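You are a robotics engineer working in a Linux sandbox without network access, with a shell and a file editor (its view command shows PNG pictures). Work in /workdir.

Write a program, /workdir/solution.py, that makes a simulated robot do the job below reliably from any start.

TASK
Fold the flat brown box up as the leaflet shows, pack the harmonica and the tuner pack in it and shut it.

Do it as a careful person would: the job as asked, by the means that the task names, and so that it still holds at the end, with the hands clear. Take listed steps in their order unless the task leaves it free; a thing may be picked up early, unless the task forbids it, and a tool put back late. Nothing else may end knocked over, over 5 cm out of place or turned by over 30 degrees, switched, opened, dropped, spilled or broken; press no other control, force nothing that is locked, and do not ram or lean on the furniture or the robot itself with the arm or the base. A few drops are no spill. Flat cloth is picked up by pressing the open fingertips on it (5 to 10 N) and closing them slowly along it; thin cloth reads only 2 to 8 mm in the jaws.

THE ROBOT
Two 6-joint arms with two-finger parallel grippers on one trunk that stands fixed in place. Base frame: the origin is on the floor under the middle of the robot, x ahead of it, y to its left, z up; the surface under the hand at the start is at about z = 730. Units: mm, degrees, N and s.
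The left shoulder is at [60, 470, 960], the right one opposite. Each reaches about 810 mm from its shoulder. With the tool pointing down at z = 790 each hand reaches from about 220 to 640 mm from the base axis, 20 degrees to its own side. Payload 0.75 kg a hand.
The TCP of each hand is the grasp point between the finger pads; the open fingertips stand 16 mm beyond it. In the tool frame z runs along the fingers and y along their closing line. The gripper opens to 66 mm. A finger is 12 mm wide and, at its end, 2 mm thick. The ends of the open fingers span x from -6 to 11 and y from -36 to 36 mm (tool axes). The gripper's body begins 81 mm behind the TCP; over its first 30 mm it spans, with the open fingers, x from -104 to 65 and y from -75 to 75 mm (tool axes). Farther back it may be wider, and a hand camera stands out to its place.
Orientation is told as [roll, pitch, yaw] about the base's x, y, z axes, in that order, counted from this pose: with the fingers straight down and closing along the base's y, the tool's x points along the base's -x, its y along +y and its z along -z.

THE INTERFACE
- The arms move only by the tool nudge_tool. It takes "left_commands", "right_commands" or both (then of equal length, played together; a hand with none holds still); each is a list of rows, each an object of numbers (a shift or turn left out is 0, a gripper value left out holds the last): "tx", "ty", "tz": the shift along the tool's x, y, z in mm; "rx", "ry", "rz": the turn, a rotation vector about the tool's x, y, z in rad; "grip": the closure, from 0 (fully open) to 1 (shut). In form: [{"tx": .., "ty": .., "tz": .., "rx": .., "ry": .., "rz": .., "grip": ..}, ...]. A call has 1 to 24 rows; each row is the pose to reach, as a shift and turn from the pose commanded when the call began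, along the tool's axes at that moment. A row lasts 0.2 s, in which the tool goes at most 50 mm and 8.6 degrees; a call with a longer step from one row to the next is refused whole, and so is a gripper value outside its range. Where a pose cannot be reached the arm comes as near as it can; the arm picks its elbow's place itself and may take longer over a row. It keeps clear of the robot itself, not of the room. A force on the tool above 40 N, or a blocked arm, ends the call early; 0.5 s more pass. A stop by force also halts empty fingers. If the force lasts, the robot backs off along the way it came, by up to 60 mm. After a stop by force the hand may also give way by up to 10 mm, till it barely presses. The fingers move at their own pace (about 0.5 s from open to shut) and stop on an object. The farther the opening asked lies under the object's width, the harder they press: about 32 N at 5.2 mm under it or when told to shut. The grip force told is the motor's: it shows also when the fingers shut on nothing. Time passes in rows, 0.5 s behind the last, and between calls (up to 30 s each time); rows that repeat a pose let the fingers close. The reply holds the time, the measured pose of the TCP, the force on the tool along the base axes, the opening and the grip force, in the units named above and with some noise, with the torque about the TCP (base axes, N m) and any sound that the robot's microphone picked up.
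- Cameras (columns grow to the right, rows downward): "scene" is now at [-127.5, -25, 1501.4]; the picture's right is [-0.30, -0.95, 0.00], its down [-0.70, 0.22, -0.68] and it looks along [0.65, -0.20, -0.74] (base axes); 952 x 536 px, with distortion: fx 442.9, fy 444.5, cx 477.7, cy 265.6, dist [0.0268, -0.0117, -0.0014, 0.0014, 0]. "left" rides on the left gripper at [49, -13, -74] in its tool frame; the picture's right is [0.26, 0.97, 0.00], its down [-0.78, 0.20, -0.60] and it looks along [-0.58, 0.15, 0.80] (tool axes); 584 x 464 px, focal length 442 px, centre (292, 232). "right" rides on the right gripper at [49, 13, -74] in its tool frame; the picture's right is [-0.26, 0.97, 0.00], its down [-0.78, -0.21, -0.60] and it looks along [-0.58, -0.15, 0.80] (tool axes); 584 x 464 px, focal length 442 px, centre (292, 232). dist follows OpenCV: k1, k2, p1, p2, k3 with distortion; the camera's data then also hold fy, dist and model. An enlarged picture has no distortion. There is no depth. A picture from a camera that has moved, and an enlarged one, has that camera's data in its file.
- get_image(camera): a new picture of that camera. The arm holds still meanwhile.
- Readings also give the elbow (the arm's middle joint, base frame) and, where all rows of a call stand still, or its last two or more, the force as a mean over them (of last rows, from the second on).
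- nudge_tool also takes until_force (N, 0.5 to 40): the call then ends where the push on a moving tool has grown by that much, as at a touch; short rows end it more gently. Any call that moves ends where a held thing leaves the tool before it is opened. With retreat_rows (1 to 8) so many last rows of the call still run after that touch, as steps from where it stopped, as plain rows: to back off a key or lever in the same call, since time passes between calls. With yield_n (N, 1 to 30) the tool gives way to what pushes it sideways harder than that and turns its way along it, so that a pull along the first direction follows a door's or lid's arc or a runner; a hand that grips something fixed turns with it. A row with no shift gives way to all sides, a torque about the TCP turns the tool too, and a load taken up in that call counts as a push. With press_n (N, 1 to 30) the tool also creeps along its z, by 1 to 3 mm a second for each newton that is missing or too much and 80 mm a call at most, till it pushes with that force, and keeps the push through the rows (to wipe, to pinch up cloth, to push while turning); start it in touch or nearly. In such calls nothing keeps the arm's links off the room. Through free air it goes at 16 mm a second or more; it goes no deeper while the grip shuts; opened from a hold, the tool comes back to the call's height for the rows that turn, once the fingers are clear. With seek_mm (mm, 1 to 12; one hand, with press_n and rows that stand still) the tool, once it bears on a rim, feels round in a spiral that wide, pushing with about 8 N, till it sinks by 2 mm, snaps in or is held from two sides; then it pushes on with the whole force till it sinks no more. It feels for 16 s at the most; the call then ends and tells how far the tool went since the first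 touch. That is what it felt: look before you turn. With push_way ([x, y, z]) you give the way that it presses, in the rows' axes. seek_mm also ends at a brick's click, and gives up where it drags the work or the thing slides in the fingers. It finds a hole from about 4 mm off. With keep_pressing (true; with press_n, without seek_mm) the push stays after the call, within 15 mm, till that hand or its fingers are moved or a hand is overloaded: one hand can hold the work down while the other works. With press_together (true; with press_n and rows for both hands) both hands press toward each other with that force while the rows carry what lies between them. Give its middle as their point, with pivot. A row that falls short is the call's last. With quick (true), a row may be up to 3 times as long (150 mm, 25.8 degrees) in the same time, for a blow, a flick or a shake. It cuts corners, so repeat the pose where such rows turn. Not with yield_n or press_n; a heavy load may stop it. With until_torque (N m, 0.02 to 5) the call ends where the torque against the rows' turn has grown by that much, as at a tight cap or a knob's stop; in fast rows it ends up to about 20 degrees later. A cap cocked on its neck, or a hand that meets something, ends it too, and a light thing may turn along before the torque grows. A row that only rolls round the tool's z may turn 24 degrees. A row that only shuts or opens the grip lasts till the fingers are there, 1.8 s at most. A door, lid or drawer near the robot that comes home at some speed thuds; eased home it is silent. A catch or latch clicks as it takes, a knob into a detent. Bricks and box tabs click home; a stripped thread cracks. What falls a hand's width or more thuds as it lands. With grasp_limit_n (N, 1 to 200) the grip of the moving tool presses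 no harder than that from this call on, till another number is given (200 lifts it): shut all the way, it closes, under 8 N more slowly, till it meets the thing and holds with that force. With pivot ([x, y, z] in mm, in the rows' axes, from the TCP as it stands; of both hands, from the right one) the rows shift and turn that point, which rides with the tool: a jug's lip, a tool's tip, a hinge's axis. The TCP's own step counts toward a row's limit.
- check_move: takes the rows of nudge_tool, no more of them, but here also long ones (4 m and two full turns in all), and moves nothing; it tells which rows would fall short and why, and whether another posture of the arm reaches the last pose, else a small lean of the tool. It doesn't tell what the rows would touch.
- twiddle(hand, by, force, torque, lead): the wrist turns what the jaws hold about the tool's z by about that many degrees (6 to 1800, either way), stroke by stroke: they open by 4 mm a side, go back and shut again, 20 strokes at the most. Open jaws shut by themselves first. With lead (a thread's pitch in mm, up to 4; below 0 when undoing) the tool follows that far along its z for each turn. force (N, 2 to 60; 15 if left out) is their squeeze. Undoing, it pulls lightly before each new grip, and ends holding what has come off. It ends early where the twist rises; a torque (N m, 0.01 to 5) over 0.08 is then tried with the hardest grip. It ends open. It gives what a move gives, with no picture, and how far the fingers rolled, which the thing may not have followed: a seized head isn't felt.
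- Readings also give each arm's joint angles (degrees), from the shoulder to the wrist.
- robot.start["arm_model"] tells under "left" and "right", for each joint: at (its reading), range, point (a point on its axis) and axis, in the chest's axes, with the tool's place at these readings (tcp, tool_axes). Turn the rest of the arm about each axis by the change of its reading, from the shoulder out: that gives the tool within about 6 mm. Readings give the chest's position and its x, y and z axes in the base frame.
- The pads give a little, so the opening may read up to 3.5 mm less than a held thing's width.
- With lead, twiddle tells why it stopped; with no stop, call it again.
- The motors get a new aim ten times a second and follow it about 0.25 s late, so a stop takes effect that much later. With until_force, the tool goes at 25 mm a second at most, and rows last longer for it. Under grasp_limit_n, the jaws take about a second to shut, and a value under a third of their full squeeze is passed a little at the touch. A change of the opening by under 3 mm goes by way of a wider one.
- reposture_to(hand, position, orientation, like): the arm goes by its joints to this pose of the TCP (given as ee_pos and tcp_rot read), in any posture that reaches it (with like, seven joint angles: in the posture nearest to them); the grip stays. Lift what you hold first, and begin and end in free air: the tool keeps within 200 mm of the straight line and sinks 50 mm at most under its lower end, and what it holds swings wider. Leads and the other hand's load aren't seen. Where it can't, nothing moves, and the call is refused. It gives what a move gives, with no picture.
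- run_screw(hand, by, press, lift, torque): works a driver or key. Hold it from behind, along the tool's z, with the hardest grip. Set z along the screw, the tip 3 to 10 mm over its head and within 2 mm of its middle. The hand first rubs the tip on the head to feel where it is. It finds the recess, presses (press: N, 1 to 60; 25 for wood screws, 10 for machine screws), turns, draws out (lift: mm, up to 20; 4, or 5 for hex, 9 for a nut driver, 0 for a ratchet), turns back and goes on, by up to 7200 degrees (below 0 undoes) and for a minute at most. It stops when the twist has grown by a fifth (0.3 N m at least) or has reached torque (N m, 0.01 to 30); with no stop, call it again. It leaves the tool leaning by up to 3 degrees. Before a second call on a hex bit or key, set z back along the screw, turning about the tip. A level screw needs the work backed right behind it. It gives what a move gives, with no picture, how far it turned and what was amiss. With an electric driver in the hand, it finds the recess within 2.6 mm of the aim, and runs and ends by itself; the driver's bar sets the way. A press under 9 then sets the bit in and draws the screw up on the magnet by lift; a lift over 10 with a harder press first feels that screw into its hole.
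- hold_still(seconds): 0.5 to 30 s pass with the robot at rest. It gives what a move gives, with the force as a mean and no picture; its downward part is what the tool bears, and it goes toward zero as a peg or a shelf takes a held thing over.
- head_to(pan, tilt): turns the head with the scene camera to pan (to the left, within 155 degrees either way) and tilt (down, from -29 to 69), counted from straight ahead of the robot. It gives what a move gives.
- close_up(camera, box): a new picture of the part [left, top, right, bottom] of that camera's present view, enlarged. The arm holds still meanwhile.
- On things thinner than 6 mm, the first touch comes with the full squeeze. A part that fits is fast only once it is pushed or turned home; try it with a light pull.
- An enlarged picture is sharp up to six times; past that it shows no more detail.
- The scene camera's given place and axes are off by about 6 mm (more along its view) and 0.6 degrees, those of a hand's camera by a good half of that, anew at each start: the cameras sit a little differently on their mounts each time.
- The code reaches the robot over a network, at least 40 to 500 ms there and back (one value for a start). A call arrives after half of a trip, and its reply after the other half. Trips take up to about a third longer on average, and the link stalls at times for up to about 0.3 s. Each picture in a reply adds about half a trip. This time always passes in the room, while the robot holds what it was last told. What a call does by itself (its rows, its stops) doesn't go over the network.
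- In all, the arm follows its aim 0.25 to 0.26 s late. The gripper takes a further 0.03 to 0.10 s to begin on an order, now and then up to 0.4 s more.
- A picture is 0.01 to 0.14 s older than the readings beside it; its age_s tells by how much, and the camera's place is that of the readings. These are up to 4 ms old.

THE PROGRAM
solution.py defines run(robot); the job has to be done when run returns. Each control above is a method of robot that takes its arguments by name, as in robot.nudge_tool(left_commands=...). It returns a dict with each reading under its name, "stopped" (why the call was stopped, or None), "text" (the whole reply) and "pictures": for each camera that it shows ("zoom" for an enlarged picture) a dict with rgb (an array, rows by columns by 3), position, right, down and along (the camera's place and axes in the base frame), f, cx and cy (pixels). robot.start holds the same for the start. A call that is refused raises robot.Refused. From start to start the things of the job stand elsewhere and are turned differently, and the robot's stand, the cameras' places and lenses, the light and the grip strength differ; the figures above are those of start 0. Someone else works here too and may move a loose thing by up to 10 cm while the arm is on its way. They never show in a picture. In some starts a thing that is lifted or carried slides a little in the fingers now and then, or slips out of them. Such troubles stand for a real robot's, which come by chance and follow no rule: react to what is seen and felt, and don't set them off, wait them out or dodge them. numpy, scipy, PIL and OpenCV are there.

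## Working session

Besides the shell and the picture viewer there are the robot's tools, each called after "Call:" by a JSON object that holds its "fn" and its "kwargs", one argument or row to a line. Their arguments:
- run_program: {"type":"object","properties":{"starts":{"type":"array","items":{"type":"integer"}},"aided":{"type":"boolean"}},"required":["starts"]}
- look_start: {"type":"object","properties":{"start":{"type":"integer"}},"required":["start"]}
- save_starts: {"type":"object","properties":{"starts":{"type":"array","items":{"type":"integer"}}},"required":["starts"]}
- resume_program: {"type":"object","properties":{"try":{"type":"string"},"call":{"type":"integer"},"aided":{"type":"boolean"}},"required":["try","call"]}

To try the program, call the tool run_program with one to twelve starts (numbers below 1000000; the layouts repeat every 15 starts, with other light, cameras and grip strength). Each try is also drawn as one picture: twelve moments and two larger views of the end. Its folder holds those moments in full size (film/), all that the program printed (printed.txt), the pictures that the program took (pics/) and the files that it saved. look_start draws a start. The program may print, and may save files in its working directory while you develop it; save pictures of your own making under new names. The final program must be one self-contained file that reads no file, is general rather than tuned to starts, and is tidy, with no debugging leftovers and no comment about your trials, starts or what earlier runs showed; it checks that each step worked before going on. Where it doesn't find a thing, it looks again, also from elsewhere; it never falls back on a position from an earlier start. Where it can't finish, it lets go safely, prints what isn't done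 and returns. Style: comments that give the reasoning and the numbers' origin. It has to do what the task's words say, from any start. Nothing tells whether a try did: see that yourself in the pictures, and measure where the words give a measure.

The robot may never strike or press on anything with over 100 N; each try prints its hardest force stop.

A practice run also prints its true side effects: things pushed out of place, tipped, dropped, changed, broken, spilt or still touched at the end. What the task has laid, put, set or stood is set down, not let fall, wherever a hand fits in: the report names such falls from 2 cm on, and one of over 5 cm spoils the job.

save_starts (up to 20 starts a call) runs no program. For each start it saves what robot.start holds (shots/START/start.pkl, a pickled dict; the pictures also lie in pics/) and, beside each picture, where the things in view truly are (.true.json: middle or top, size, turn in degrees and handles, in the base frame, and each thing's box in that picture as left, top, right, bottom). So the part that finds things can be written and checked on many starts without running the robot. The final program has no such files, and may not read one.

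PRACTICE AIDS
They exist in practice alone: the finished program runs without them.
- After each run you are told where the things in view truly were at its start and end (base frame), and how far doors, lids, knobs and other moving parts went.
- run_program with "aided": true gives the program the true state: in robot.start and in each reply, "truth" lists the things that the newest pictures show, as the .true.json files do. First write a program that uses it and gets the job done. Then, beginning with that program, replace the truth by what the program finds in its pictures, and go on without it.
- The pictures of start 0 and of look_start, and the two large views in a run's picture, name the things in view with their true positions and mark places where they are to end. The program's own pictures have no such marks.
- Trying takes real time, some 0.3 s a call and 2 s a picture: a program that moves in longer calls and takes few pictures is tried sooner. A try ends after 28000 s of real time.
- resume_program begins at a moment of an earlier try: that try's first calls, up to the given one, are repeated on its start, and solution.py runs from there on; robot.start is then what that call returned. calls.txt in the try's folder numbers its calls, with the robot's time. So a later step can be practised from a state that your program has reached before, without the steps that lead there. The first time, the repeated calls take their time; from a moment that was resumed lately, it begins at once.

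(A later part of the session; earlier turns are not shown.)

```bash
cd /workdir && ls -la . src dev runs | head -120 && wc -l src/*.py dev/*.py
```

```text
.:
total 76
drwxr-xr-x  8 agent agent  4096 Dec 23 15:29 .
drwxr-xr-x 22 root  root   4096 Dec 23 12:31 ..
drwxr-xr-x  2 agent agent  4096 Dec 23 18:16 dev
drwxr-xr-x  2 agent agent  4096 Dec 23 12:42 pics
drwxr-xr-x 35 agent agent  4096 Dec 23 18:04 runs
drwxr-xr-x 17 agent agent  4096 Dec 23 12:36 shots
-rw-r--r--  1 agent agent 42684 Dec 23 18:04 solution.py
drwxr-xr-x  2 agent agent  4096 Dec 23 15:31 src
drwxr-xr-x  3 agent agent  4096 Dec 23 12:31 start0

dev:
total 100
drwxr-xr-x 2 agent agent 4096 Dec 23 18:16 .
drwxr-xr-x 8 agent agent 4096 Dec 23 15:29 ..
-rw-r--r-- 1 agent agent   84 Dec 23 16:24 build.sh
-rw-r--r-- 1 agent agent 4047 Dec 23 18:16 devkit.py
-rw-r--r-- 1 agent agent 6943 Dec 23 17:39 dry.py
-rw-r--r-- 1 agent agent  133 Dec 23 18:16 drymain.py
-rw-r--r-- 1 agent agent  928 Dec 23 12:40 e1.py
-rw-r--r-- 1 agent agent 1280 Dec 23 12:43 e2.py
-rw-r--r-- 1 agent agent 1655 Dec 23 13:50 e3.py
-rw-r--r-- 1 agent agent 2459 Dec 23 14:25 e4.py
-rw-r--r-- 1 agent agent 1038 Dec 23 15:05 e5.py
-rw-r--r-- 1 agent agent  740 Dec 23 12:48 fitcal.py
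-rw-r--r-- 1 agent agent 2407 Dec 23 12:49 fitmodel.py
-rw-r--r-- 1 agent agent 2021 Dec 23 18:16 head.py
-rw-r--r-- 1 agent agent 1340 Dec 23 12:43 kin.py
-rw-r--r-- 1 agent agent 3022 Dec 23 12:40 lib0.py
-rw-r--r-- 1 agent agent 5527 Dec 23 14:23 lib1.py
-rw-r--r-- 1 agent agent  273 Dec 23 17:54 main.py
-rw-r--r-- 1 agent agent  972 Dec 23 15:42 main_keep.py
-rw-r--r-- 1 agent agent  617 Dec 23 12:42 mont.py
-rw-r--r-- 1 agent agent  213 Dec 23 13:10 setup0.py
-rw-r--r-- 1 agent agent  817 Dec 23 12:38 u.py
-rw-r--r-- 1 agent agent 3905 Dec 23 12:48 vis.py

runs:
total 140
drwxr-xr-x 35 agent agent 4096 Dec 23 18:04 .
drwxr-xr-x  8 agent agent 4096 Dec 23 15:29 ..
drwxr-xr-x  4 agent agent 4096 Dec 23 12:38 002_start0
drwxr-xr-x  4 agent agent 4096 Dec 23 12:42 003_start0
drwxr-xr-x  4 agent agent 4096 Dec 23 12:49 004_start0
drwxr-xr-x  4 agent agent 4096 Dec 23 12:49 004_start4
drwxr-xr-x  4 agent agent 4096 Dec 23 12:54 005_start0
drwxr-xr-x  4 agent agent 4096 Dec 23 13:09 006_start0
drwxr-xr-x  4 agent agent 4096 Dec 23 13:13 007_start0
drwxr-xr-x  4 agent agent 4096 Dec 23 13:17 008_start0
drwxr-xr-x  4 agent agent 4096 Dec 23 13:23 009_start0
drwxr-xr-x  4 agent agent 4096 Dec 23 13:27 010_start0
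drwxr-xr-x  4 agent agent 4096 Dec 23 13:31 011_start0
drwxr-xr-x  4 agent agent 4096 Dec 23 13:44 012_start0
drwxr-xr-x  4 agent agent 4096 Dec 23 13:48 013_start0
drwxr-xr-x  4 agent agent 4096 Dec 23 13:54 014_start0
drwxr-xr-x  4 agent agent 4096 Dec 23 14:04 015_start0
drwxr-xr-x  4 agent agent 4096 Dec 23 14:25 016_start0
drwxr-xr-x  4 agent agent 4096 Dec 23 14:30 017_start0
drwxr-xr-x  4 agent agent 4096 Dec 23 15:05 018_start0
drwxr-xr-x  4 agent agent 4096 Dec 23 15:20 019_start0
drwxr-xr-x  4 agent agent 4096 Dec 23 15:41 020_start0
drwxr-xr-x  4 agent agent 4096 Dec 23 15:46 021_start0
drwxr-xr-x  4 agent agent 4096 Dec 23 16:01 022_start0
drwxr-xr-x  4 agent agent 4096 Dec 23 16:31 023_start0
drwxr-xr-x  4 agent agent 4096 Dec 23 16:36 024_start0
drwxr-xr-x  4 agent agent 4096 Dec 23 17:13 025_start0
drwxr-xr-x  4 agent agent 4096 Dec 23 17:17 026_start0
drwxr-xr-x  4 agent agent 4096 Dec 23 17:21 027_start0
drwxr-xr-x  4 agent agent 4096 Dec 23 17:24 028_start0
drwxr-xr-x  4 agent agent 4096 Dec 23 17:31 029_start0
drwxr-xr-x  4 agent agent 4096 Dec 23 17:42 030_start0
drwxr-xr-x  4 agent agent 4096 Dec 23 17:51 031_start0
drwxr-xr-x  4 agent agent 4096 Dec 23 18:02 032_start0
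drwxr-xr-x  4 agent agent 4096 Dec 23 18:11 033_start0

src:
total 56
drwxr-xr-x 2 agent agent  4096 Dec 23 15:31 .
drwxr-xr-x 8 agent agent  4096 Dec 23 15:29 ..
-rw-r--r-- 1 agent agent  4416 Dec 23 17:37 a_kin.py
-rw-r--r-- 1 agent agent  6576 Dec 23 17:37 b_motion.py
-rw-r--r-- 1 agent agent  5332 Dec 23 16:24 c_box.py
-rw-r--r-- 1 agent agent 24423 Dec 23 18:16 e_job.py
  107 src/a_kin.py
  137 src/b_motion.py
  112 src/c_box.py
  463 src/e_job.py
   67 dev/devkit.py
  123 dev/dry.py
    2 dev/drymain.py
   21 dev/e1.py
   24 dev/e2.py
   30 dev/e3.py
   45 dev/e4.py
   19 dev/e5.py
   14 dev/fitcal.py
   46 dev/fitmodel.py
   42 dev/head.py
   22 dev/kin.py
   57 dev/lib0.py
   94 dev/lib1.py
    8 dev/main.py
   20 dev/main_keep.py
   11 dev/mont.py
    4 dev/setup0.py
   18 dev/u.py
   62 dev/vis.py
 1548 total
```

```bash
cd /workdir && cat src/a_kin.py src/b_motion.py src/c_box.py
```

```text
import re

import cv2
import numpy as np
from scipy.ndimage import map_coordinates
from scipy.optimize import least_squares
from scipy.spatial.transform import Rotation

# --------------------------------------------------------------------------- arms

HANDS = {"left": 1, "right": -1}            # the sign of each shoulder's y
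X, Y, Z = np.eye(3)
DOWN = np.diag([-1.0, 1.0, -1.0])           # tool axes at roll = pitch = yaw = 0
FLANGE = np.array([[0, 0, 1.0], [0, 1, 0], [-1, 0, 0]])
# Link lengths as in robot.start["arm_model"].
UPPER_ARM, FOREARM, HAND = np.array([60.0, 0, 300]), 300.0, 199.8
TIP = np.array([3.6, 0, 16.5])              # middle between the fingertips, tool frame
OPEN = 66.0
REACH = 575.0       # shoulder to wrist; at 585 the shoulder joint is at its stop


class Trouble(Exception):
    """A step that did not work and cannot be mended."""


def turn(axis, degrees):
    return Rotation.from_rotvec(np.radians(degrees) * np.asarray(axis, float)).as_matrix()


def rotvec(R):
    return Rotation.from_matrix(R).as_rotvec()


def spin(i, radians):
    """Rotation about coordinate axis i; much quicker than the general form."""
    c, s, j, k = np.cos(radians), np.sin(radians), (i + 1) % 3, (i + 2) % 3
    R = np.eye(3)
    R[j, j], R[k, k], R[k, j], R[j, k] = c, c, s, -s
    return R


def shoulder(hand):
    return np.array([60.1, 470.0 * HANDS[hand] - 0.1, 960.0])


def forward(hand, q):
    """TCP position and axes at joint angles q, with a point on and the axis of each joint."""
    s, q = -HANDS[hand], np.radians(q)
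    p, R, points, axes = shoulder(hand), np.eye(3), [], []
    chain = ((2, s, q[0], 0 * X), (1, 1, q[1], UPPER_ARM), (1, 1, q[2] - np.pi / 2, FOREARM * X),
             (0, s, q[3], 0 * X), (1, 1, q[4], 0 * X), (0, s, q[5], HAND * X))
    for i, sign, angle, link in chain:
        points.append(p)
        axes.append(R[:, i] * sign)
        R = R @ spin(i, angle * sign)
        p = p + R @ link
    return p, R @ FLANGE, np.array(points), np.array(axes)


def inverse(hand, p, R):
    """Joint angles for a TCP pose (elbow up, wrist bent down), or None out of reach."""
    s, w = -HANDS[hand], p - HAND * R[:, 2] - shoulder(hand)
    waist, d, upper = np.arctan2(w[1], w[0]), np.linalg.norm(w), np.linalg.norm(UPPER_ARM)
    if d >= upper + FOREARM:
        return None
    up = np.arctan2(np.hypot(w[0], w[1]), w[2]) - np.arccos((upper**2 + d**2 - FOREARM**2) / (2 * upper * d))
    bend = np.pi - np.arccos((upper**2 + FOREARM**2 - d**2) / (2 * upper * FOREARM))
    lift = up - np.arctan2(UPPER_ARM[0], UPPER_ARM[2])
    M = (spin(2, waist) @ spin(1, up + bend - np.pi / 2)).T @ R @ FLANGE.T
    return np.degrees([s * waist, lift, up + bend - lift, s * np.arctan2(M[1, 0], -M[2, 0]),
                       np.arccos(np.clip(M[0, 0], -1, 1)), s * np.arctan2(M[0, 1], M[0, 2])])


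def aim(fingers, closing):
    """Tool axes with the fingers along one direction and the closing line nearest another."""
    z = np.asarray(fingers, float) / np.linalg.norm(fingers)
    y = np.asarray(closing, float) - z * (z @ closing)
    y /= np.linalg.norm(y)
    return np.stack([np.cross(y, z), y, z], 1)


def leaning(hand, tilt, closing=None):
    """Fingers down, tilted along y away from the hand's shoulder. By default they close
    along x, with the bulky camera bracket on the upper side."""
    s, t = HANDS[hand], np.radians(tilt)
    return aim([0, -s * np.sin(t), -np.cos(t)], s * X if closing is None else closing)


def reaching(hand, x, tilt):
    """As leaning, but pointing outward at the ends of the working range: near the robot that
    keeps the gripper off the arms' mounting plate, far from it it gives reach."""
    k = np.clip((x - 400) / 150, -1, 1)
    return turn(Z, HANDS[hand] * k * 20) @ turn(Y, -k * 10) @ leaning(hand, tilt)


def spatula(hand, tilt, yaw=0.0):
    """Leaning with one finger under the other: the lower one (its tool y has the sign of
    HANDS[hand]) is a ramp that slides under a panel. The camera bracket points away from
    the robot; the other way round the wrist's roll would be at its stop."""
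    s, t = HANDS[hand], np.radians(tilt)
    return turn(Z, s * yaw) @ leaning(hand, tilt, np.array([0, np.cos(t), -s * np.sin(t)]))


def read_pose(reply, hand):
    R = Rotation.from_euler("xyz", reply[hand + "_tcp_rot"], degrees=True).as_matrix() @ DOWN
    return np.array(reply[hand + "_ee_pos"], float), R

# Each joint acts as a spring behind a band of dry friction. Both were measured from the
# readings: how far a joint trails its order when moving, and how it yields to a push.
TRAIL = np.array([0.08, 0.85, 0.25, 0.18, 0.15, 0.18])      # degrees
STIFFNESS = np.array([1.2, 4.8, 3.7, 1.2, 1.8, 0.3])        # N m per degree
FAST, SLOW = 40.0, 10.0                                     # mm per row of 0.2 s


class Way:
    """A waypoint: fingertip place and tool axes in the base frame, the opening (None keeps
    it), the force the tool is to exert there, the pace to it and rows to rest there."""

    def __init__(self, p, R, gap=None, force=(0, 0, 0), pace=FAST, rest=0):
        self.p, self.R, self.force = np.array(p, float), R, np.array(force, float)
        self.gap, self.pace, self.rest = gap, pace, rest


class Arm:
    """Turns true fingertip poses into orders for one soft, miscalibrated arm."""

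    def __init__(self, hand, reply):
        self.hand = hand
        self.offset = np.zeros(6)       # true joint angles minus read ones
        self.sag = np.zeros(6)          # what the order has to lead the reading by, at rest
        self.heading = np.zeros(6)      # which side of its friction band each joint is on
        self.gap = OPEN
        self.adopt(reply)

    def adopt(self, reply):
        """Take the measured pose as the ordered one, as the robot does after a stop."""
        self.order = read_pose(reply, self.hand)
        self.q = inverse(self.hand, *self.order)
        self.force = np.zeros(3)

    def tip(self, q=None):
        p, R = forward(self.hand, (self.q if q is None else q) + self.offset)[:2]
        return p + R @ TIP, R

    def plan(self, ways):
        """One (joints, opening, force) for each row along the waypoints."""
        rows, (p, R), force, gap = [], self.tip(), self.force, self.gap
        for w in ways:
            spun, to_gap = rotvec(R.T @ w.R), gap if w.gap is None else w.gap
            n = int(np.ceil(max(1, np.linalg.norm(w.p - p) / w.pace, np.degrees(np.linalg.norm(spun)) / 7.5,
                                np.linalg.norm(w.force - force) / 6) - 1e-6))
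            for f in list(np.arange(1, n + 1) / n) + [1.0] * w.rest:
                axes = R @ Rotation.from_rotvec(spun * f).as_matrix()
                q = inverse(self.hand, p + (w.p - p) * f - axes @ TIP, axes)
                if q is None:
                    raise Trouble("a place is out of the %s hand's reach" % self.hand)
                rows.append((q - self.offset, gap + (to_gap - gap) * f, force + (w.force - force) * f))
            p, R, force, gap = w.p, w.R, w.force, to_gap
        return rows

    def advance(self, q, gap, force):
        """The order that brings the joints to q while the fingertip exerts the force."""
        self.heading = np.clip(self.heading + (q - self.q) / 0.1, -1, 1)
        self.q, self.gap, self.force = q, gap, force
        p, R, points, axes = forward(self.hand, q)
        torque = np.cross(axes, p + R @ TIP - points) @ force / 1000
        return forward(self.hand, q + self.sag + TRAIL * self.heading + torque / STIFFNESS)[:2] + (gap,)


class Rig:
    """The robot with both arms."""

    def __init__(self, robot):
        self.robot, self.reading = robot, robot.start
        self.arms = {hand: Arm(hand, robot.start) for hand in HANDS}

    def call(self, name, **arguments):
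        reply = getattr(self.robot, name)(**arguments)
        if "left_ee_pos" in reply:
            self.reading = reply
        return reply

    def joints(self, hand):
        return inverse(hand, *read_pose(self.reading, hand))

    def tip(self, hand):
        """Where the fingertips truly are."""
        return self.arms[hand].tip(self.joints(hand))

    def gap(self, hand):
        return self.reading[hand + "_finger_gap"]

    def move(self, settle=False, carrying=False, **ways):
        """Play the waypoints given for each hand together. With settle the hands end in
        free air, and what they fall short by there is added to later orders."""
        plans = {hand: self.arms[hand].plan(w) for hand, w in ways.items()}
        rows = [{hand: self.arms[hand].advance(*plan[min(i, len(plan) - 1)]) for hand, plan in plans.items()}
                for i in range(max(map(len, plans.values())))]
        while rows:
            rows = self.divided(rows)
            stop = self.send(rows[:24])
            if not stop:
                rows = rows[24:]
                continue
            # The robot takes card that slides between the open fingers for a lost load.
            row = re.search(r"row (\d+).*held thing left", stop)
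            if row and not carrying:
                rows = rows[int(row.group(1)) - (len(rows) > 1 and int(row.group(1)) > 1):]
                continue
            for hand in plans:
                self.arms[hand].adopt(self.reading)
            raise Trouble(stop)
        if settle:
            for hand in plans:
                arm = self.arms[hand]
                arm.sag = arm.sag + 0.8 * (arm.q - self.joints(hand))

    def divided(self, rows):
        """The rows with steps put in where one would exceed the 50 mm or 8.6 degrees allowed."""
        last, out = {hand: self.arms[hand].order for hand in rows[0]}, []
        for new in rows:
            shift = {hand: new[hand][0] - last[hand][0] for hand in new}
            spun = {hand: rotvec(last[hand][1].T @ new[hand][1]) for hand in new}
            n = 1 + int(max(max(np.linalg.norm(shift[hand]) / 49, np.degrees(np.linalg.norm(spun[hand])) / 8.4)
                            for hand in new))
            out += [{hand: (last[hand][0] + shift[hand] * f,
                            last[hand][1] @ Rotation.from_rotvec(spun[hand] * f).as_matrix(), new[hand][2])
                     for hand in new} for f in np.arange(1, n + 1) / n]
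            last = new
        return out

    def send(self, rows):
        """One call of the robot; returns why it was stopped, if it was."""
        commands = {}
        for hand in rows[0]:
            p0, R0 = self.arms[hand].order
            commands[hand + "_commands"] = [
                dict(zip(("tx", "ty", "tz", "rx", "ry", "rz", "grip"),
                         map(float, np.r_[R0.T @ (p - p0), rotvec(R0.T @ R), np.clip(1 - gap / OPEN, 0, 1)])))
                for p, R, gap in (row[hand] for row in rows)]
        reply = self.call("nudge_tool", **commands)
        for hand in rows[0]:
            self.arms[hand].order = read_pose(reply, hand) if reply["stopped"] else rows[-1][hand][:2]
        return reply["stopped"]
# ---------------------------------------------------------------------------- the box
# The box frame has its origin under the middle of the floor, y towards the front wall and
# z up. All sizes were measured in pictures of the flat blank.

BOARD_TOP, BOARD_THICK, CARD = 738.0, 8.0, 3.0


def mirrored(half):
    return half + [(-x, y) for x, y in half[::-1]]


def make_panels():
    """name: (parent, outward direction, distance of the crease from the middle, flat outline)"""
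    panels = {
        "floor": (None, None, 0, mirrored([(86.5, -81.5), (86.5, 81.5)])),
        "front": ("floor", Y, 81.5, mirrored([(86.5, 81.5), (87.8, 85), (87.8, 134.5)])),
        "top": ("front", Y, 134.5, mirrored([(83.8, 134.5), (83.8, 141.2)])),
        "inner": ("top", Y, 141.2, mirrored([(83.8, 141.2), (81, 192), (65.5, 192), (63.8, 195),
                                             (32, 195), (30.3, 192)])),
        "back": ("floor", -Y, 81.5, mirrored([(86.4, -134.7), (86.4, -81.5)])),
        "lid": ("back", -Y, 134.7, mirrored([(82.3, -287.7), (82.3, -134.7)])),
        "flap": ("lid", -Y, 287.7, mirrored([(66, -332.3), (77, -287.7)])),
    }
    ear = [(89.6, 78.3), (137.6, 78.3), (137.6, 118), (127.5, 137.8), (89.6, 137.8)]
    wing = [(82.3, -281), (127, -263.8), (127, -190.3), (118, -173), (109, -160), (100, -150),
            (90.7, -143), (82.3, -141)]
    for s in (1, -1):
        for name, parent, outward, crease, outline in (
                ("side", "floor", s * X, 86.5, [(86.5, -78.3), (139.3, -78.3), (139.3, 78.3), (86.5, 78.3)]),
                ("front ear", ("side", s), Y, 78.3, ear),
                ("back ear", ("side", s), -Y, 78.3, [(x, -y) for x, y in ear[::-1]]),
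                ("wing", "lid", s * X, 82.3, wing)):
            panels[name, s] = (parent, outward, crease, [(s * x, y) for x, y in outline[::s]])
    return panels


PANELS = make_panels()


def inside(outline, points):
    """Which of the points lie within the outline."""
    a = np.array(outline, float)
    b = np.roll(a, -1, 0)
    x, y = points[:, :1], points[:, 1:2]
    crosses = (a[:, 1] > y) != (b[:, 1] > y)
    at = a[:, 0] + (y - a[:, 1]) * (b[:, 0] - a[:, 0]) / np.where(crosses, b[:, 1] - a[:, 1], 1)
    return (crosses & (x < at)).sum(1) % 2 == 1


def finger(which, gap):
    """Points on the last 48 mm of a finger (which: the sign of its tool y), from TIP.
    It tapers on all four sides, as measured in pictures."""
    depth, across = (a.ravel() for a in np.meshgrid(np.arange(0, 48.1, 0.5), np.linspace(0, 1, 5)))
    x = (-5.1 - 0.376 * depth) * (1 - across) + (5.1 + 0.298 * depth) * across
    return np.concatenate([np.stack([x, which * (gap / 2 + y), -depth], 1)
                           for y in (0.107 * depth, 1.8 + 0.46 * depth)])


class Box:
    """Where the box lies and how far each crease is folded."""

    def __init__(self, x, y, yaw):
        self.put(x, y, yaw)
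        self.angles = dict.fromkeys(PANELS, 0.0)

    def put(self, x, y, yaw):
        self.p, self.yaw, self.R = np.array([x, y, BOARD_TOP]), yaw, turn(Z, yaw)

    def fold(self, name, angles=()):
        """Rotation and shift that take a panel from the flat blank into the box frame."""
        parent, outward, crease, _ = PANELS[name]
        if parent is None:
            return np.eye(3), np.zeros(3)
        R0, p0 = self.fold(parent, angles)
        R = turn(np.cross(outward, Z), dict(angles).get(name, self.angles[name]))
        hinge = outward * crease + Z * CARD / 2
        return R0 @ R, p0 + R0 @ (hinge - R @ hinge)

    def way(self, p, R, gap=None, force=(0, 0, 0), **how):
        """A waypoint given in the box frame."""
        return Way(self.p + self.R @ np.asarray(p, float), self.R @ R, gap, self.R @ np.asarray(force, float), **how)


def touching(name, placed, spot, R, gap, which):
    """TIP's place at which a finger, its tip over a spot of the flat blank, just touches the
    outer face of that panel, placed as given. A finger that slants meets the panel's edge
    before its tip meets the face, which this takes into account. which = 0 is both fingers."""
    Rp, pp = placed
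    local = Rp.T @ R
    tip = np.array([*spot, 0.0]) - local @ (Y * which * gap / 2)
    points = tip + np.concatenate([finger(w, gap) for w in ([which] if which else [1, -1])]) @ local.T
    over = inside(PANELS[name][3], points)
    return pp + Rp @ (tip - Z * (points[over, 2].max() if over.any() else 0))


def hooking(name, placed, depth, R, gap, which):
    """TIP's place, in the cross-section square to a panel's crease, at which a finger that
    comes from outside meets the panel with its tip that far below the free edge."""
    (Rp, pp), (_, outward, crease, outline) = placed, PANELS[name]
    end = max(np.array(outline) @ outward[:2])
    section = [outward * end + Z * z for z in np.arange(0, CARD + 0.1, 0.5)]
    section = pp + np.array(section + [outward * r for r in np.arange(crease, end, 0.5)]) @ Rp.T
    points = finger(which, gap) @ R.T
    z = section[0, 2] - depth - points[:, 2].min()
    level = np.abs(section[:, 2:] - z - points[:, 2]) < 0.5
    return outward * ((section @ outward)[:, None] - points @ outward)[level].max() + Z * z


def lowest(R, gap):
    """How far the fingers reach below TIP."""
    return -min((finger(w, gap) @ R.T)[:, 2].min() for w in (1, -1))
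```

```bash
cd /workdir && cat src/e_job.py
```

```text
# ---------------------------------------------------------------------------- the job

CLEAR = 80.0        # fingertip height that passes over the 53 mm walls and the ears
SET = 0.57          # share of its deepest fold that a crease keeps after a short hold


def comfortable(hand, way):
    """Whether an arm reaches a waypoint clear of its stops and of its wrist's dead point."""
    p = way.p - way.R @ TIP
    if np.linalg.norm(p - HAND * way.R[:, 2] - shoulder(hand)) > REACH:
        return False
    q = inverse(hand, p, way.R)
    return 19 < q[4] < 120 and abs(q[5]) < 168


def first_in_reach(hand, choices, ways):
    """The first of the choices for which the hand is comfortable at all of ways(choice)."""
    for choice in choices:
        if all(comfortable(hand, w) for w in ways(choice)):
            return choice
    raise Trouble("a place is out of the %s hand's reach" % hand)


class Job:
    def __init__(self, robot):
        self.rig = Rig(robot)

    # ---- small moves

    def above(self, hand, way, height=CLEAR):
        """Waypoints that rise, cross over and end above a waypoint."""
        p, R = self.rig.arms[hand].tip()
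        z = BOARD_TOP + height
        rise = [Way([p[0], p[1], z], R)] if p[2] < z - 1 else []
        return rise + [Way([way.p[0], way.p[1], max(z, way.p[2])], way.R, way.gap)]

    def approach(self, height=CLEAR, **ways):
        """Bring hands over the top to waypoints in free air and take out their sag there."""
        self.rig.move(settle=True, **{hand: self.above(hand, w, height) + [w] for hand, w in ways.items()})

    def let_up(self, hand, height=8.0):
        p, R = self.rig.arms[hand].tip()
        return [Way(p + Z, R), Way(p + height * Z, R)]

    def pressing(self, hand, spot, force, leans, gap=0):
        """A hovering waypoint, and those from there to the shut fingertips pressing on a spot."""
        def ways(R):
            p = np.array([*spot, CARD + lowest(R, gap)])
            return [self.box.way(p + 22 * Z, R, gap), self.box.way(p + 2 * Z, R, pace=SLOW),
                    self.box.way(p, R, force=-force * Z)]
        choices = [turn(Y, -out) @ leaning(hand, lean) for out in (0, -8, 6, 12, 18, 24, 30) for lean in leans]
        return ways(first_in_reach(hand, choices, ways))

    def placed(self, name, angles, tilt):
        Rp, pp = self.box.fold(name, angles)
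        return (tilt[0] @ Rp, tilt[0] @ pp + tilt[1]) if tilt else (Rp, pp)

    def against(self, name, spot, R, gap, which, angles, push=0.0, along=0.0, off=0.0, tilt=None, **how):
        """A waypoint with a finger on a panel's outer face, the creases being at the given
        angles. It pushes into the face and along it to the crease, or stands off it."""
        Rp, pp = self.placed(name, angles, tilt)
        p = touching(name, (Rp, pp), spot, R, gap, which) - off * Rp[:, 2]
        way = self.box.way(p, R, gap, Rp @ (push * Z - along * PANELS[name][1]), **how)
        way.angles, way.tilt = angles, tilt
        return way

    def astride(self, name, spot, R, which, angles, wall, clear=0.0, **how):
        """As against, with the other finger that far behind the outer face of a wall, so
        that the wall takes none of the push."""
        (Rp, pp), (_, outward, _, outline) = self.box.fold(wall, angles), PANELS[wall]
        shut = touching(name, self.box.fold(name, angles), spot, R, 0, which)
        points, apart = (shut + finger(-which, 0) @ R.T - pp) @ Rp, -which * R[:, 1] @ Rp
        gap = OPEN
        for _ in range(2):
            height = (points + gap * apart) @ outward
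            low = height < max(max(np.array(outline) @ outward[:2]), height.min() + 1)
            gap = min(OPEN, (points[low, 2].max() + clear) / -apart[2])
        return self.against(name, spot, R, gap, which, angles, **how)

    def hook(self, s, R, depth, angles, push=0.0, along=0.0, off=0.0, tilt=None, **how):
        """As against, for the outer finger of the open left hand at the free edge of a side."""
        Rp, pp = self.placed(("side", s), angles, tilt)
        p = hooking(("side", s), (Rp, pp), depth, R, OPEN, s) + [s * off, 60, 0]
        way = self.box.way(p, R, OPEN, Rp @ (push * Z - along * s * X), **how)
        way.angles, way.tilt = angles, tilt
        return way

    def wait(self, seconds):
        self.rig.call("hold_still", seconds=seconds)

    def hold_floor(self, hand, spot, leans, gap=0):
        hover, *press = self.pressing(hand, spot, 24 if gap else 20, leans, gap)
        self.rig.move(**{hand: self.let_up(hand) + self.above(hand, hover) + [hover] + press})

    # ---- the sides

    def slide(self, distance):
        """Push the flat blank along its x by the edges of its two ends."""
        s, box, ways, starts = np.sign(distance), self.box, {}, {}
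        for hand, x, y in (("left", 82.6, 163), ("right", 72.7, -305)):
            R = reaching(hand, box.p[0] - s * x, 30)
            start = np.array([-s * (x + 11), y, lowest(R, 0)])
            end = start + X * (distance + s * 9)
            starts[hand] = box.way(start + 15 * Z, R, 0)
            ways[hand] = [box.way(start, R, force=-6 * Z, pace=SLOW, rest=1),
                          box.way(end, R, force=s * 3 * X - 6 * Z, pace=7, rest=1),
                          box.way(end - 4 * s * X, R), box.way(end - 4 * s * X + 25 * Z, R)]
        self.approach(**starts)
        self.rig.move(**ways)
        box.put(*(box.p + box.R @ X * distance)[:2], box.yaw)

    def hook_axes(self, s, rolls):
        """Tool axes for a hook: rolled so that the outer finger's pad is a ramp, and leaning
        no more than the reach asks for."""
        choices = [turn(Y, s * roll) @ leaning("left", lean) for roll in rolls for lean in (22, 15, 8, 29, 36, 42)]
        return first_in_reach("left", choices, lambda R: [self.hook(s, R, 5, {("side", s): a}, off=7) for a in (0, 90, 130)])

    def start_crease(self, s):
        """Side s overhangs the board. The other one lies on it, where no finger gets under
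        it: press it flat and tip the rest of the blank up, which leaves it raised."""
        other, R = ("side", -s), self.hook_axes(s, (14, 11, 8))

        def tipped(angle, **how):
            T = turn(Y, -s * angle)
            return self.hook(s, R, 5, {other: angle}, tilt=(T, (np.eye(3) - T) @ [-s * 86.5, 0, CARD / 2]), **how)

        hover, *press = self.pressing("right", (-s * 126, -45), 20, (20, 28, 36))
        start = tipped(0, off=7)
        start.p += 20 * Z
        self.approach(left=start, right=hover)
        self.rig.move(left=[tipped(0, off=7, pace=SLOW, rest=1)], right=press)
        see(self, "beside")
        self.rig.move(left=[tipped(0, along=7, pace=4, rest=1)]
                      + [tipped(a, along=7, push=1.5, pace=20) for a in (4, 12, 22, 32, 42)])
        see(self, "tipped")
        self.rig.move(left=[tipped(a, along=4, pace=30) for a in (32, 22, 12, 5)] + [tipped(0, along=3, pace=SLOW)])
        self.box.angles[other] = 20
        return R

    def fold_side(self, s, R, depth):
        """Swing a side over and press it down to 148 degrees, so that it springs back upright."""
        side, rest = ("side", s), self.box.angles["side", s]

        def at(angle, **how):
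            below = np.interp(angle, (40, 80), (depth, 12)) if angle < 90 else 12 * np.sin(np.radians(angle))
            return self.hook(s, R, below, {side: angle}, **how)

        along = 5 if rest else 11
        self.rig.move(left=[at(rest, along=along, pace=4, rest=1)] + [
            at(a, along=np.interp(a, (30, 80), (along, 0)), push=min(4.5, (a - rest) / (15 if rest else 3)), pace=SLOW)
            for a in np.arange(132, rest + 3, -10)[::-1]] + [at(148, push=14, pace=4)])
        see(self, "side pressed")
        self.wait(7)
        see(self, "side held")
        self.box.angles.update({side: 89, ("front ear", s): -23, ("back ear", s): -23})
        self.rig.move(left=[at(a) for a in (135, 118, 100, 86)] + [at(86, off=7)])

    def fold_sides(self, s):
        R = self.start_crease(s)
        self.hold_floor("right", (0, -25), (42, 36, 30))
        see(self, "held")
        save(self, "creased")
        true_locate(self)
        self.fold_side(s, R, 5)
        R = self.hook_axes(-s, (8, 4, 0))
        self.approach(left=self.hook(-s, R, 11, {}, off=8))
        see(self, "beside 2")
        self.fold_side(-s, R, 11)

    # ---- the ears

    def fold_ear(self, hand, name, deepest=160):
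        """Sweep an ear in with one finger's pad, then take it on the other's and pinch it
        towards its side, so far that it springs back square. The first push is low down,
        or it would fold the side rather than the ear."""
        s, end = name[1], HANDS[hand]
        side, outer = ("side", s), s * end

        def swept(R, angle, **how):
            return self.against(name, (s * 103, end * 120), R, 36, outer, {name: angle, side: 89}, **how)

        def pinched(R, angle, clear=0.0, **how):
            return self.astride(name, (s * 112, end * 120), R, -outer, {name: angle, side: 94}, side, clear, **how)

        R = first_in_reach(hand, [turn(Y, -out) @ leaning(hand, lean) for out in (0, 8, 16) for lean in (30, 22, 38, 14)],
                           lambda R: [swept(R, -30, off=10), swept(R, 100), pinched(R, 45, off=12), pinched(R, deepest)])
        self.approach(**{hand: swept(R, -32, off=7)})
        self.box.angles[name] = 50
        start = pinched(R, 42, 20, off=12)
        back = swept(R, 45, off=5)
        self.rig.move(**{hand: [swept(R, a, push=np.interp(a, (-25, 20), (0, 1.5)), pace=14) for a in np.linspace(-25, 100, 8)]
                         + [swept(R, 72), back, Way(back.p + self.box.R @ [0, end * 32, 0], R=back.R),
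                            Way(start.p + self.box.R @ [0, end * 20, 0], start.R, OPEN), start]})
        see(self, "ear swept")
        self.rig.move(**{hand: [pinched(R, a, np.interp(a, (95, 135), (16, 0)), push=0.7, pace=12)
                                for a in np.linspace(50, deepest, 8)]})
        self.wait(1)
        see(self, "ear held")
        self.box.angles[name] = 88
        self.rig.move(**{hand: [pinched(R, a, pace=16) for a in (140, 120, 100)] + [pinched(R, 86, 6), pinched(R, 85, 10, off=6)]})

    # ---- the front wall

    def get_under(self, hand, edge, to_x=None):
        """The other hand tips the box up by its near side, and may carry it to another x,
        while this one puts its lower finger under the panel that ends at y = edge."""
        box, side, end = self.box, ("side", -1), HANDS[hand]
        holder = "left" if hand == "right" else "right"
        Rp, pp = box.fold(side)
        grip, T = pp + Rp @ [-116, 0, CARD / 2], turn(X, end * 7)
        pivot = Y * (-200 if end > 0 else 83)
        raised = pivot + T @ (grip - pivot) + 6 * Z
        R = first_in_reach(holder, [turn(Y, box.angles[side] - 90) @ leaning(holder, lean) for lean in (18, 10, 2, 26)],
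                           lambda R: [box.way(grip, R), box.way(raised, T @ R)])
        take, lift = box.way(grip, R, 40), box.way(raised, T @ R, pace=SLOW)
        if to_x:
            box.put(to_x, box.p[1], 0)
        spade = first_in_reach(hand, [spatula(hand, 42, yaw) for yaw in (0, 10, 20)],
                               lambda R: [box.way([-20, end * 30, 55], R)])

        def lower_tip(inward, z, **how):
            return box.way([-20, edge - end * inward, z] - end * spade @ Y * OPEN / 2, spade, OPEN, **how)

        self.rig.move(**{holder: self.let_up(holder)})
        self.approach(**{holder: take, hand: lower_tip(-18, 24)})
        self.rig.move(**{holder: [Way(take.p, take.R, 0, rest=2), lift, box.way(raised, T @ R, pace=SLOW)]})
        see(self, "lifted", (0, -60, 0), 330)
        self.rig.move(**{hand: [lower_tip(8, 22, pace=12), lower_tip(24, 13, pace=12)]})
        self.rig.move(**{holder: [box.way(grip + 3 * Z, R, pace=SLOW), box.way(grip + 3 * Z, R, 40, rest=1)]})
        return spade

    def get_under_front(self):
        spade = self.get_under("left", 195)
        self.hold_floor("right", (40, -15), (42, 36, 30))
        see(self, "under")
        true_locate(self)
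        save(self, "under")
        return spade

    def on_inner(self, R, gap, which, front, top, inner, **how):
        spot = (-20, 175) if which > 0 else (-42, 182)
        return self.against("inner", spot, R, gap, which, {"front": front, "top": top, "inner": inner}, **how)

    def raise_front(self, spade):
        """Lift the front wall with the lower finger and start the crease along its top."""
        self.rig.move(left=[self.on_inner(spade, OPEN, 1, a, 4, 3, push=2.5, pace=16) for a in (20, 34, 48, 62, 76, 90)]
                      + [self.on_inner(spade, OPEN, 1, 90, a, 10, push=5.5, pace=SLOW) for a in (15, 30)])
        see(self, "front up", half=130)
        self.rig.move(left=[self.on_inner(spade, OPEN, 1, a, 15, 2) for a in (85, 65, 48)]
                      + [self.on_inner(spade, OPEN, 1, 48, 15, 2, off=8)])
        self.box.angles.update(front=45, top=9)

    def roll_front(self):
        """The upper finger rolls the inner wall over and down; the lower one backs the front
        wall, which would otherwise give way outward. Closing then drives the tabs home."""
        box = self.box
        out = first_in_reach("left", range(0, 26, 5), lambda out: [box.way([-42, 70, 14], turn(Y, -out) @ spatula("left", -6))])

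        def axes(lean):
            return turn(Y, -out) @ spatula("left", lean)

        def straddle(total):
            top, R = min(97, 0.84 * total), axes(np.interp(total, (95, 155), (25, -6)))
            return self.astride("inner", (-42, 183), R, -1, {"front": 90, "top": top, "inner": total - top},
                                "front", pace=6, push=4)

        R = axes(25)
        start = self.on_inner(R, 58, -1, 42, 8, 0, off=16)
        p, spade = self.rig.arms["left"].tip()
        self.rig.move(left=[Way(p + box.R @ [0, 50, 25], spade), Way(start.p + box.R @ [0, 8, 30], R, 58), start])
        see(self, "behind", half=130)
        self.rig.move(left=[self.on_inner(R, 58, -1, a, 10, 2, push=2, pace=14) for a in (45, 60, 75, 89)]
                      + [self.on_inner(R, 58, -1, 90, 0.8 * a, 0.2 * a, push=3.5, pace=SLOW) for a in (30, 45, 60, 75)])
        self.rig.move(left=[straddle(a) for a in (90, 105, 120, 133, 146, 158)])
        def rock(lean, gap=None, y=78.2, rest=1):
            return box.way([-42, y, 14], axes(lean), gap, rest=rest)

        self.rig.move(left=[rock(-6, 0, 72), rock(0, y=75), rock(5), rock(0, rest=0), rock(-6)])
        see(self, "rock 1", half=130)
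        self.rig.move(left=[rock(-6, 14), rock(5), rock(5, 0, rest=2), rock(0, rest=0), rock(-7)])
        see(self, "rock 2", half=130)
        box.angles.update({"front": 90, "top": 90, "inner": 90, **{(n, s): 90 for n in ("side", "front ear") for s in (1, -1)}})
        self.rig.move(left=[rock(-7, 30), rock(0)])
        see(self, "let go", half=130)
        save(self, "front")

    # ---- the back wall and the lid

    def hold_front(self, force):
        """The left hand, astride the finished front wall, grips it and presses it down."""
        R = self.rig.arms["left"].tip()[1]
        grip = Way(self.box.way([-42, 78.2, 16], R).p, R, 0, rest=2)
        self.rig.move(left=[Way(grip.p, R, 30), grip, Way(grip.p, R, force=-force * Z)])

    def on_flap(self, R, back, lid, flap=2, **how):
        return self.against("flap", (-20, -308), R, OPEN, -1, {"back": back, "lid": lid, "flap": flap}, **how)

    def get_under_back(self, x):
        p, R = self.rig.arms["left"].tip()
        self.rig.move(left=[Way(p, R), Way(p, R, 30, rest=1)])
        spade = self.get_under("right", -332, x)
        self.hold_floor("left", (0, 14), (20, 16, 24), OPEN)
        see(self, "under flap", (0, -120, 0), 300)
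        true_locate(self)
        save(self, "under_back")
        return spade

    def raise_back(self, spade):
        self.rig.move(right=[self.on_flap(spade, a, 7, push=1, pace=30) for a in np.linspace(8, 90, 8)]
                      + [self.on_flap(spade, 90, 10, push=1.5)])
        self.wait(5)
        see(self, "back up", (0, -80, 100), 250)
        self.rig.move(right=[self.on_flap(spade, a, 4) for a in (88, 74, 60, 46, 36, 28)])
        self.box.angles.update(back=38, lid=0)
        self.rig.move(right=[self.draw_out("right", 50)])
        true_angles(self, "back")
        see(self, "back rests", (0, -80, 100), 250)
        save(self, "back")

    def draw_out(self, hand, distance):
        """A waypoint that draws the fingers back along themselves."""
        p, R = self.rig.arms[hand].tip()
        return Way(p - distance * R[:, 2], R)

    def come_in(self, hand, way, distance):
        """Waypoints that rise along the fingers, cross over and come in along the fingers."""
        return [self.draw_out(hand, distance), Way(way.p - distance * way.R[:, 2], way.R, way.gap), way]

    def gripping(self, name, spot, axes, angles, gap=None, lead=0.0, **how):
        """A waypoint with a panel between the fingertips. The tool axes are those on the flat
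        blank; they turn on by lead about the crease, which takes up the play of the pads."""
        Rp, pp = self.box.fold(name, angles)
        R = Rp @ turn(np.cross(PANELS[name][1], Z), lead) @ axes
        way = self.box.way(pp + Rp @ [*spot, CARD / 2], R, gap, **how)
        way.angles = angles
        return way

    def roll_wing(self, s):
        """The lid gives way to the least push, so the fingers have to start the crease
        between them: grip the wing and roll it over. A slight pull keeps the lid straight."""
        true_angles(self, "back")
        wing = ("wing", s)

        def rolled(angle, gap=None, **how):
            return self.gripping(wing, (s * 112, -252), aim([-s * 0.15, 1, 0], Z), {wing: angle}, gap, **how)

        pull = self.box.fold("lid")[0] @ (-2 * Y)
        self.rig.move(settle=True, right=self.come_in("right", rolled(0, OPEN), 95))
        self.rig.move(right=[rolled(0, 0, rest=2)] + [rolled(a, lead=8, force=pull) for a in np.linspace(7, 112, 8)])
        see(self, "wing rolled", (0, -150, 80), 220)
        self.box.angles[wing] = 59
        self.rig.move(right=[rolled(a) for a in (95, 75, 60)] + [rolled(60, 40, rest=1)])

    def press_wing(self, s):
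        """Push a wing upright by its edge, lay the lid back on the board and press the wing
        flat on it. It then rests just past square, and so will pass inside the side wall."""
        true_angles(self, "back")
        wing, rest = ("wing", s), self.box.angles["back"]

        def at(R, angle, back, **how):
            return self.against(wing, (s * 113, -225), R, OPEN, -s, {wing: angle, "back": back}, **how)

        R = first_in_reach("right", [turn(Y, -s * roll) @ leaning("right", lean) for lean in (14, 22, 30) for roll in (6, 0)],
                           lambda R: [at(R, 55, rest, off=14), at(R, 95, rest), at(R, 100, 0), at(R, 170, 0)])
        start = at(R, 55, rest, off=14)
        self.approach(start.p[2] - BOARD_TOP + 60, right=start)
        see(self, "beside wing", (0, -150, 80), 220)
        self.rig.move(right=[at(R, a, rest, push=p, pace=SLOW) for a, p in ((60, 0), (78, 1.5), (95, 3))]
                      + [at(R, 100, b, push=3.5, pace=16) for b in np.linspace(rest, 0, 5)[1:]])
        see(self, "lid down", (0, -150, 80), 220)
        self.rig.move(right=[at(R, a, 0, push=p, pace=7) for a, p in ((118, 5), (136, 6), (154, 8), (170, 12))])
        self.wait(2)
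        see(self, "wing flat", (0, -150, 80), 220)
        self.box.angles.update({wing: 95, "back": rest / 2})
        self.rig.move(right=[at(R, a, 0) for a in (150, 130, 110)] + [at(R, 95, rest / 4), at(R, 90, rest / 2, off=8)])
        self.rig.move(right=[self.draw_out("right", 60)])
        see(self, "wing", (0, -150, 80), 220)

    def fold_flap(self):
        """Grip the flap from above and roll it over, laying the lid back to stay in reach."""
        true_angles(self, "back")
        rest = self.box.angles["back"]

        def rolled(angle, gap=None, **how):
            angles = {"flap": angle, "back": np.interp(angle, (40, 100), (rest, 25))}
            return self.gripping("flap", (-25, -312), aim(Y, Z), angles, gap, **how)

        start = rolled(0, OPEN)
        self.rig.move(settle=True, right=[self.draw_out("right", 95), Way(start.p - 45 * start.R[:, 2], start.R, OPEN), start])
        see(self, "at flap", (0, -150, 130), 250)
        self.rig.move(right=[rolled(0, 0, rest=2)] + [rolled(a, lead=6) for a in np.linspace(7, 98, 8)])
        see(self, "flap rolled", (0, -150, 130), 250)
        self.box.angles["flap"] = 52
        self.rig.move(right=[rolled(a) for a in (84, 68, 52)] + [rolled(52, 40, rest=1)])
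        self.rig.move(right=[self.draw_out("right", 40)])

    # ---- shutting

    def stand_lid(self):
        """Lift the lid with the lower finger till the back wall stands, and start its crease."""
        true_angles(self, "back")
        box, R = self.box, spatula("right", 42)

        def at(back, lid, **how):
            return self.against("lid", (-20, -268), R, OPEN, -1, {"back": back, "lid": lid}, **how)

        rest = box.angles["back"]
        start = at(rest, 0, off=20)
        start.p[2] = max(start.p[2], BOARD_TOP + 6 + lowest(R, OPEN))
        self.approach(start.p[2] - BOARD_TOP + 90, right=Way(start.p - 75 * start.R[:, 2], start.R, OPEN))
        self.rig.move(right=[start])
        see(self, "under lid", (0, -120, 60), 260)
        self.rig.move(right=[at(a, 3, push=1, pace=25) for a in np.linspace(rest, 90, 7)]
                      + [at(90, a, push=2.5, pace=16) for a in (12, 24)])
        see(self, "lid creased", (0, -60, 100), 260)
        self.rig.move(right=[at(90, 12), at(76, 12), at(62, 12), at(48, 12), at(36, 10)])
        box.angles.update(back=45, lid=10)
        self.rig.move(right=[self.draw_out("right", 70)])
        true_angles(self, "back", "lid")
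        see(self, "lid stands", (0, -60, 100), 260)
        save(self, "stands")

    def shut_lid(self):
        """The right hand's upper finger swings the lid over while the lower one backs the box.
        The left hand stops the box from sliding, then pushes the flap in over the front wall."""
        box = self.box

        def on_lid(back, lid, **how):
            R = spatula("right", np.interp(back + lid, (110, 155, 180), (55, 48, 30)))
            return self.astride("lid", (0, -177), R, 1, {"back": back, "lid": lid}, "back", **how)

        def pusher(y, z, lean, **how):
            R = turn(Y, -out) @ leaning("left", lean)
            return box.way([-10, y, z] + 5.1 * R[:, 0], R, 0, **how)

        out = first_in_reach("left", range(0, 26, 5), lambda out: [box.way([-10, 66, 64], turn(Y, -out) @ leaning("left", 20))])
        back, lid = box.angles["back"], box.angles["lid"]
        start = on_lid(back - 5, lid, off=8)
        self.rig.move(left=self.let_up("left"))
        self.approach(left=pusher(92, 25, 52))
        self.rig.move(settle=True, left=[pusher(85, 25, 52)], right=[Way(start.p + box.R @ [0, -95, 30], start.R, OPEN), start])
        see(self, "behind lid", (0, -30, 80), 260)
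        self.rig.move(right=[on_lid(a, lid, push=1.5, pace=SLOW) for a in np.linspace(back, 90, 5)]
                      + [on_lid(90, a, push=3, along=-1, pace=5) for a in (25, 38, 51)])
        see(self, "lid 51", (0, -30, 80), 260)
        self.rig.move(right=[on_lid(90, 64, push=3, along=-1, pace=5)])
        see(self, "lid 64", (0, -30, 80), 260)
        save(self, "half")
        box.angles.update(back=90, lid=64)
        self.rig.move(left=[pusher(125, 40, 40), pusher(120, 80, 20)])
        see(self, "before flap", (0, 0, 60), 200)
        self.rig.move(left=[pusher(97, 82, 20, pace=SLOW), pusher(88, 70, 20, pace=5, force=-3 * Y),
                            pusher(78, 65, 20, pace=5, force=-4 * Y), pusher(66, 64, 20, pace=5, force=-5 * Y)])
        see(self, "flap in", (0, 0, 60), 200)
        self.rig.move(right=[on_lid(90, a, push=6, along=-1, pace=3) for a in (72, 80)])
        see(self, "lid 80", (0, 0, 60), 200)
        self.rig.move(left=[pusher(100, 70, 25)])
        self.rig.move(right=[on_lid(90, 90, push=12, pace=3, rest=3)])
        see(self, "lid 90", (0, 0, 60), 200)
        self.rig.move(right=[on_lid(90, 90, off=6, clear=6), self.draw_out("right", 60)])
        self.wait(3)
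        see(self, "shut", (0, 0, 60), 200)
```

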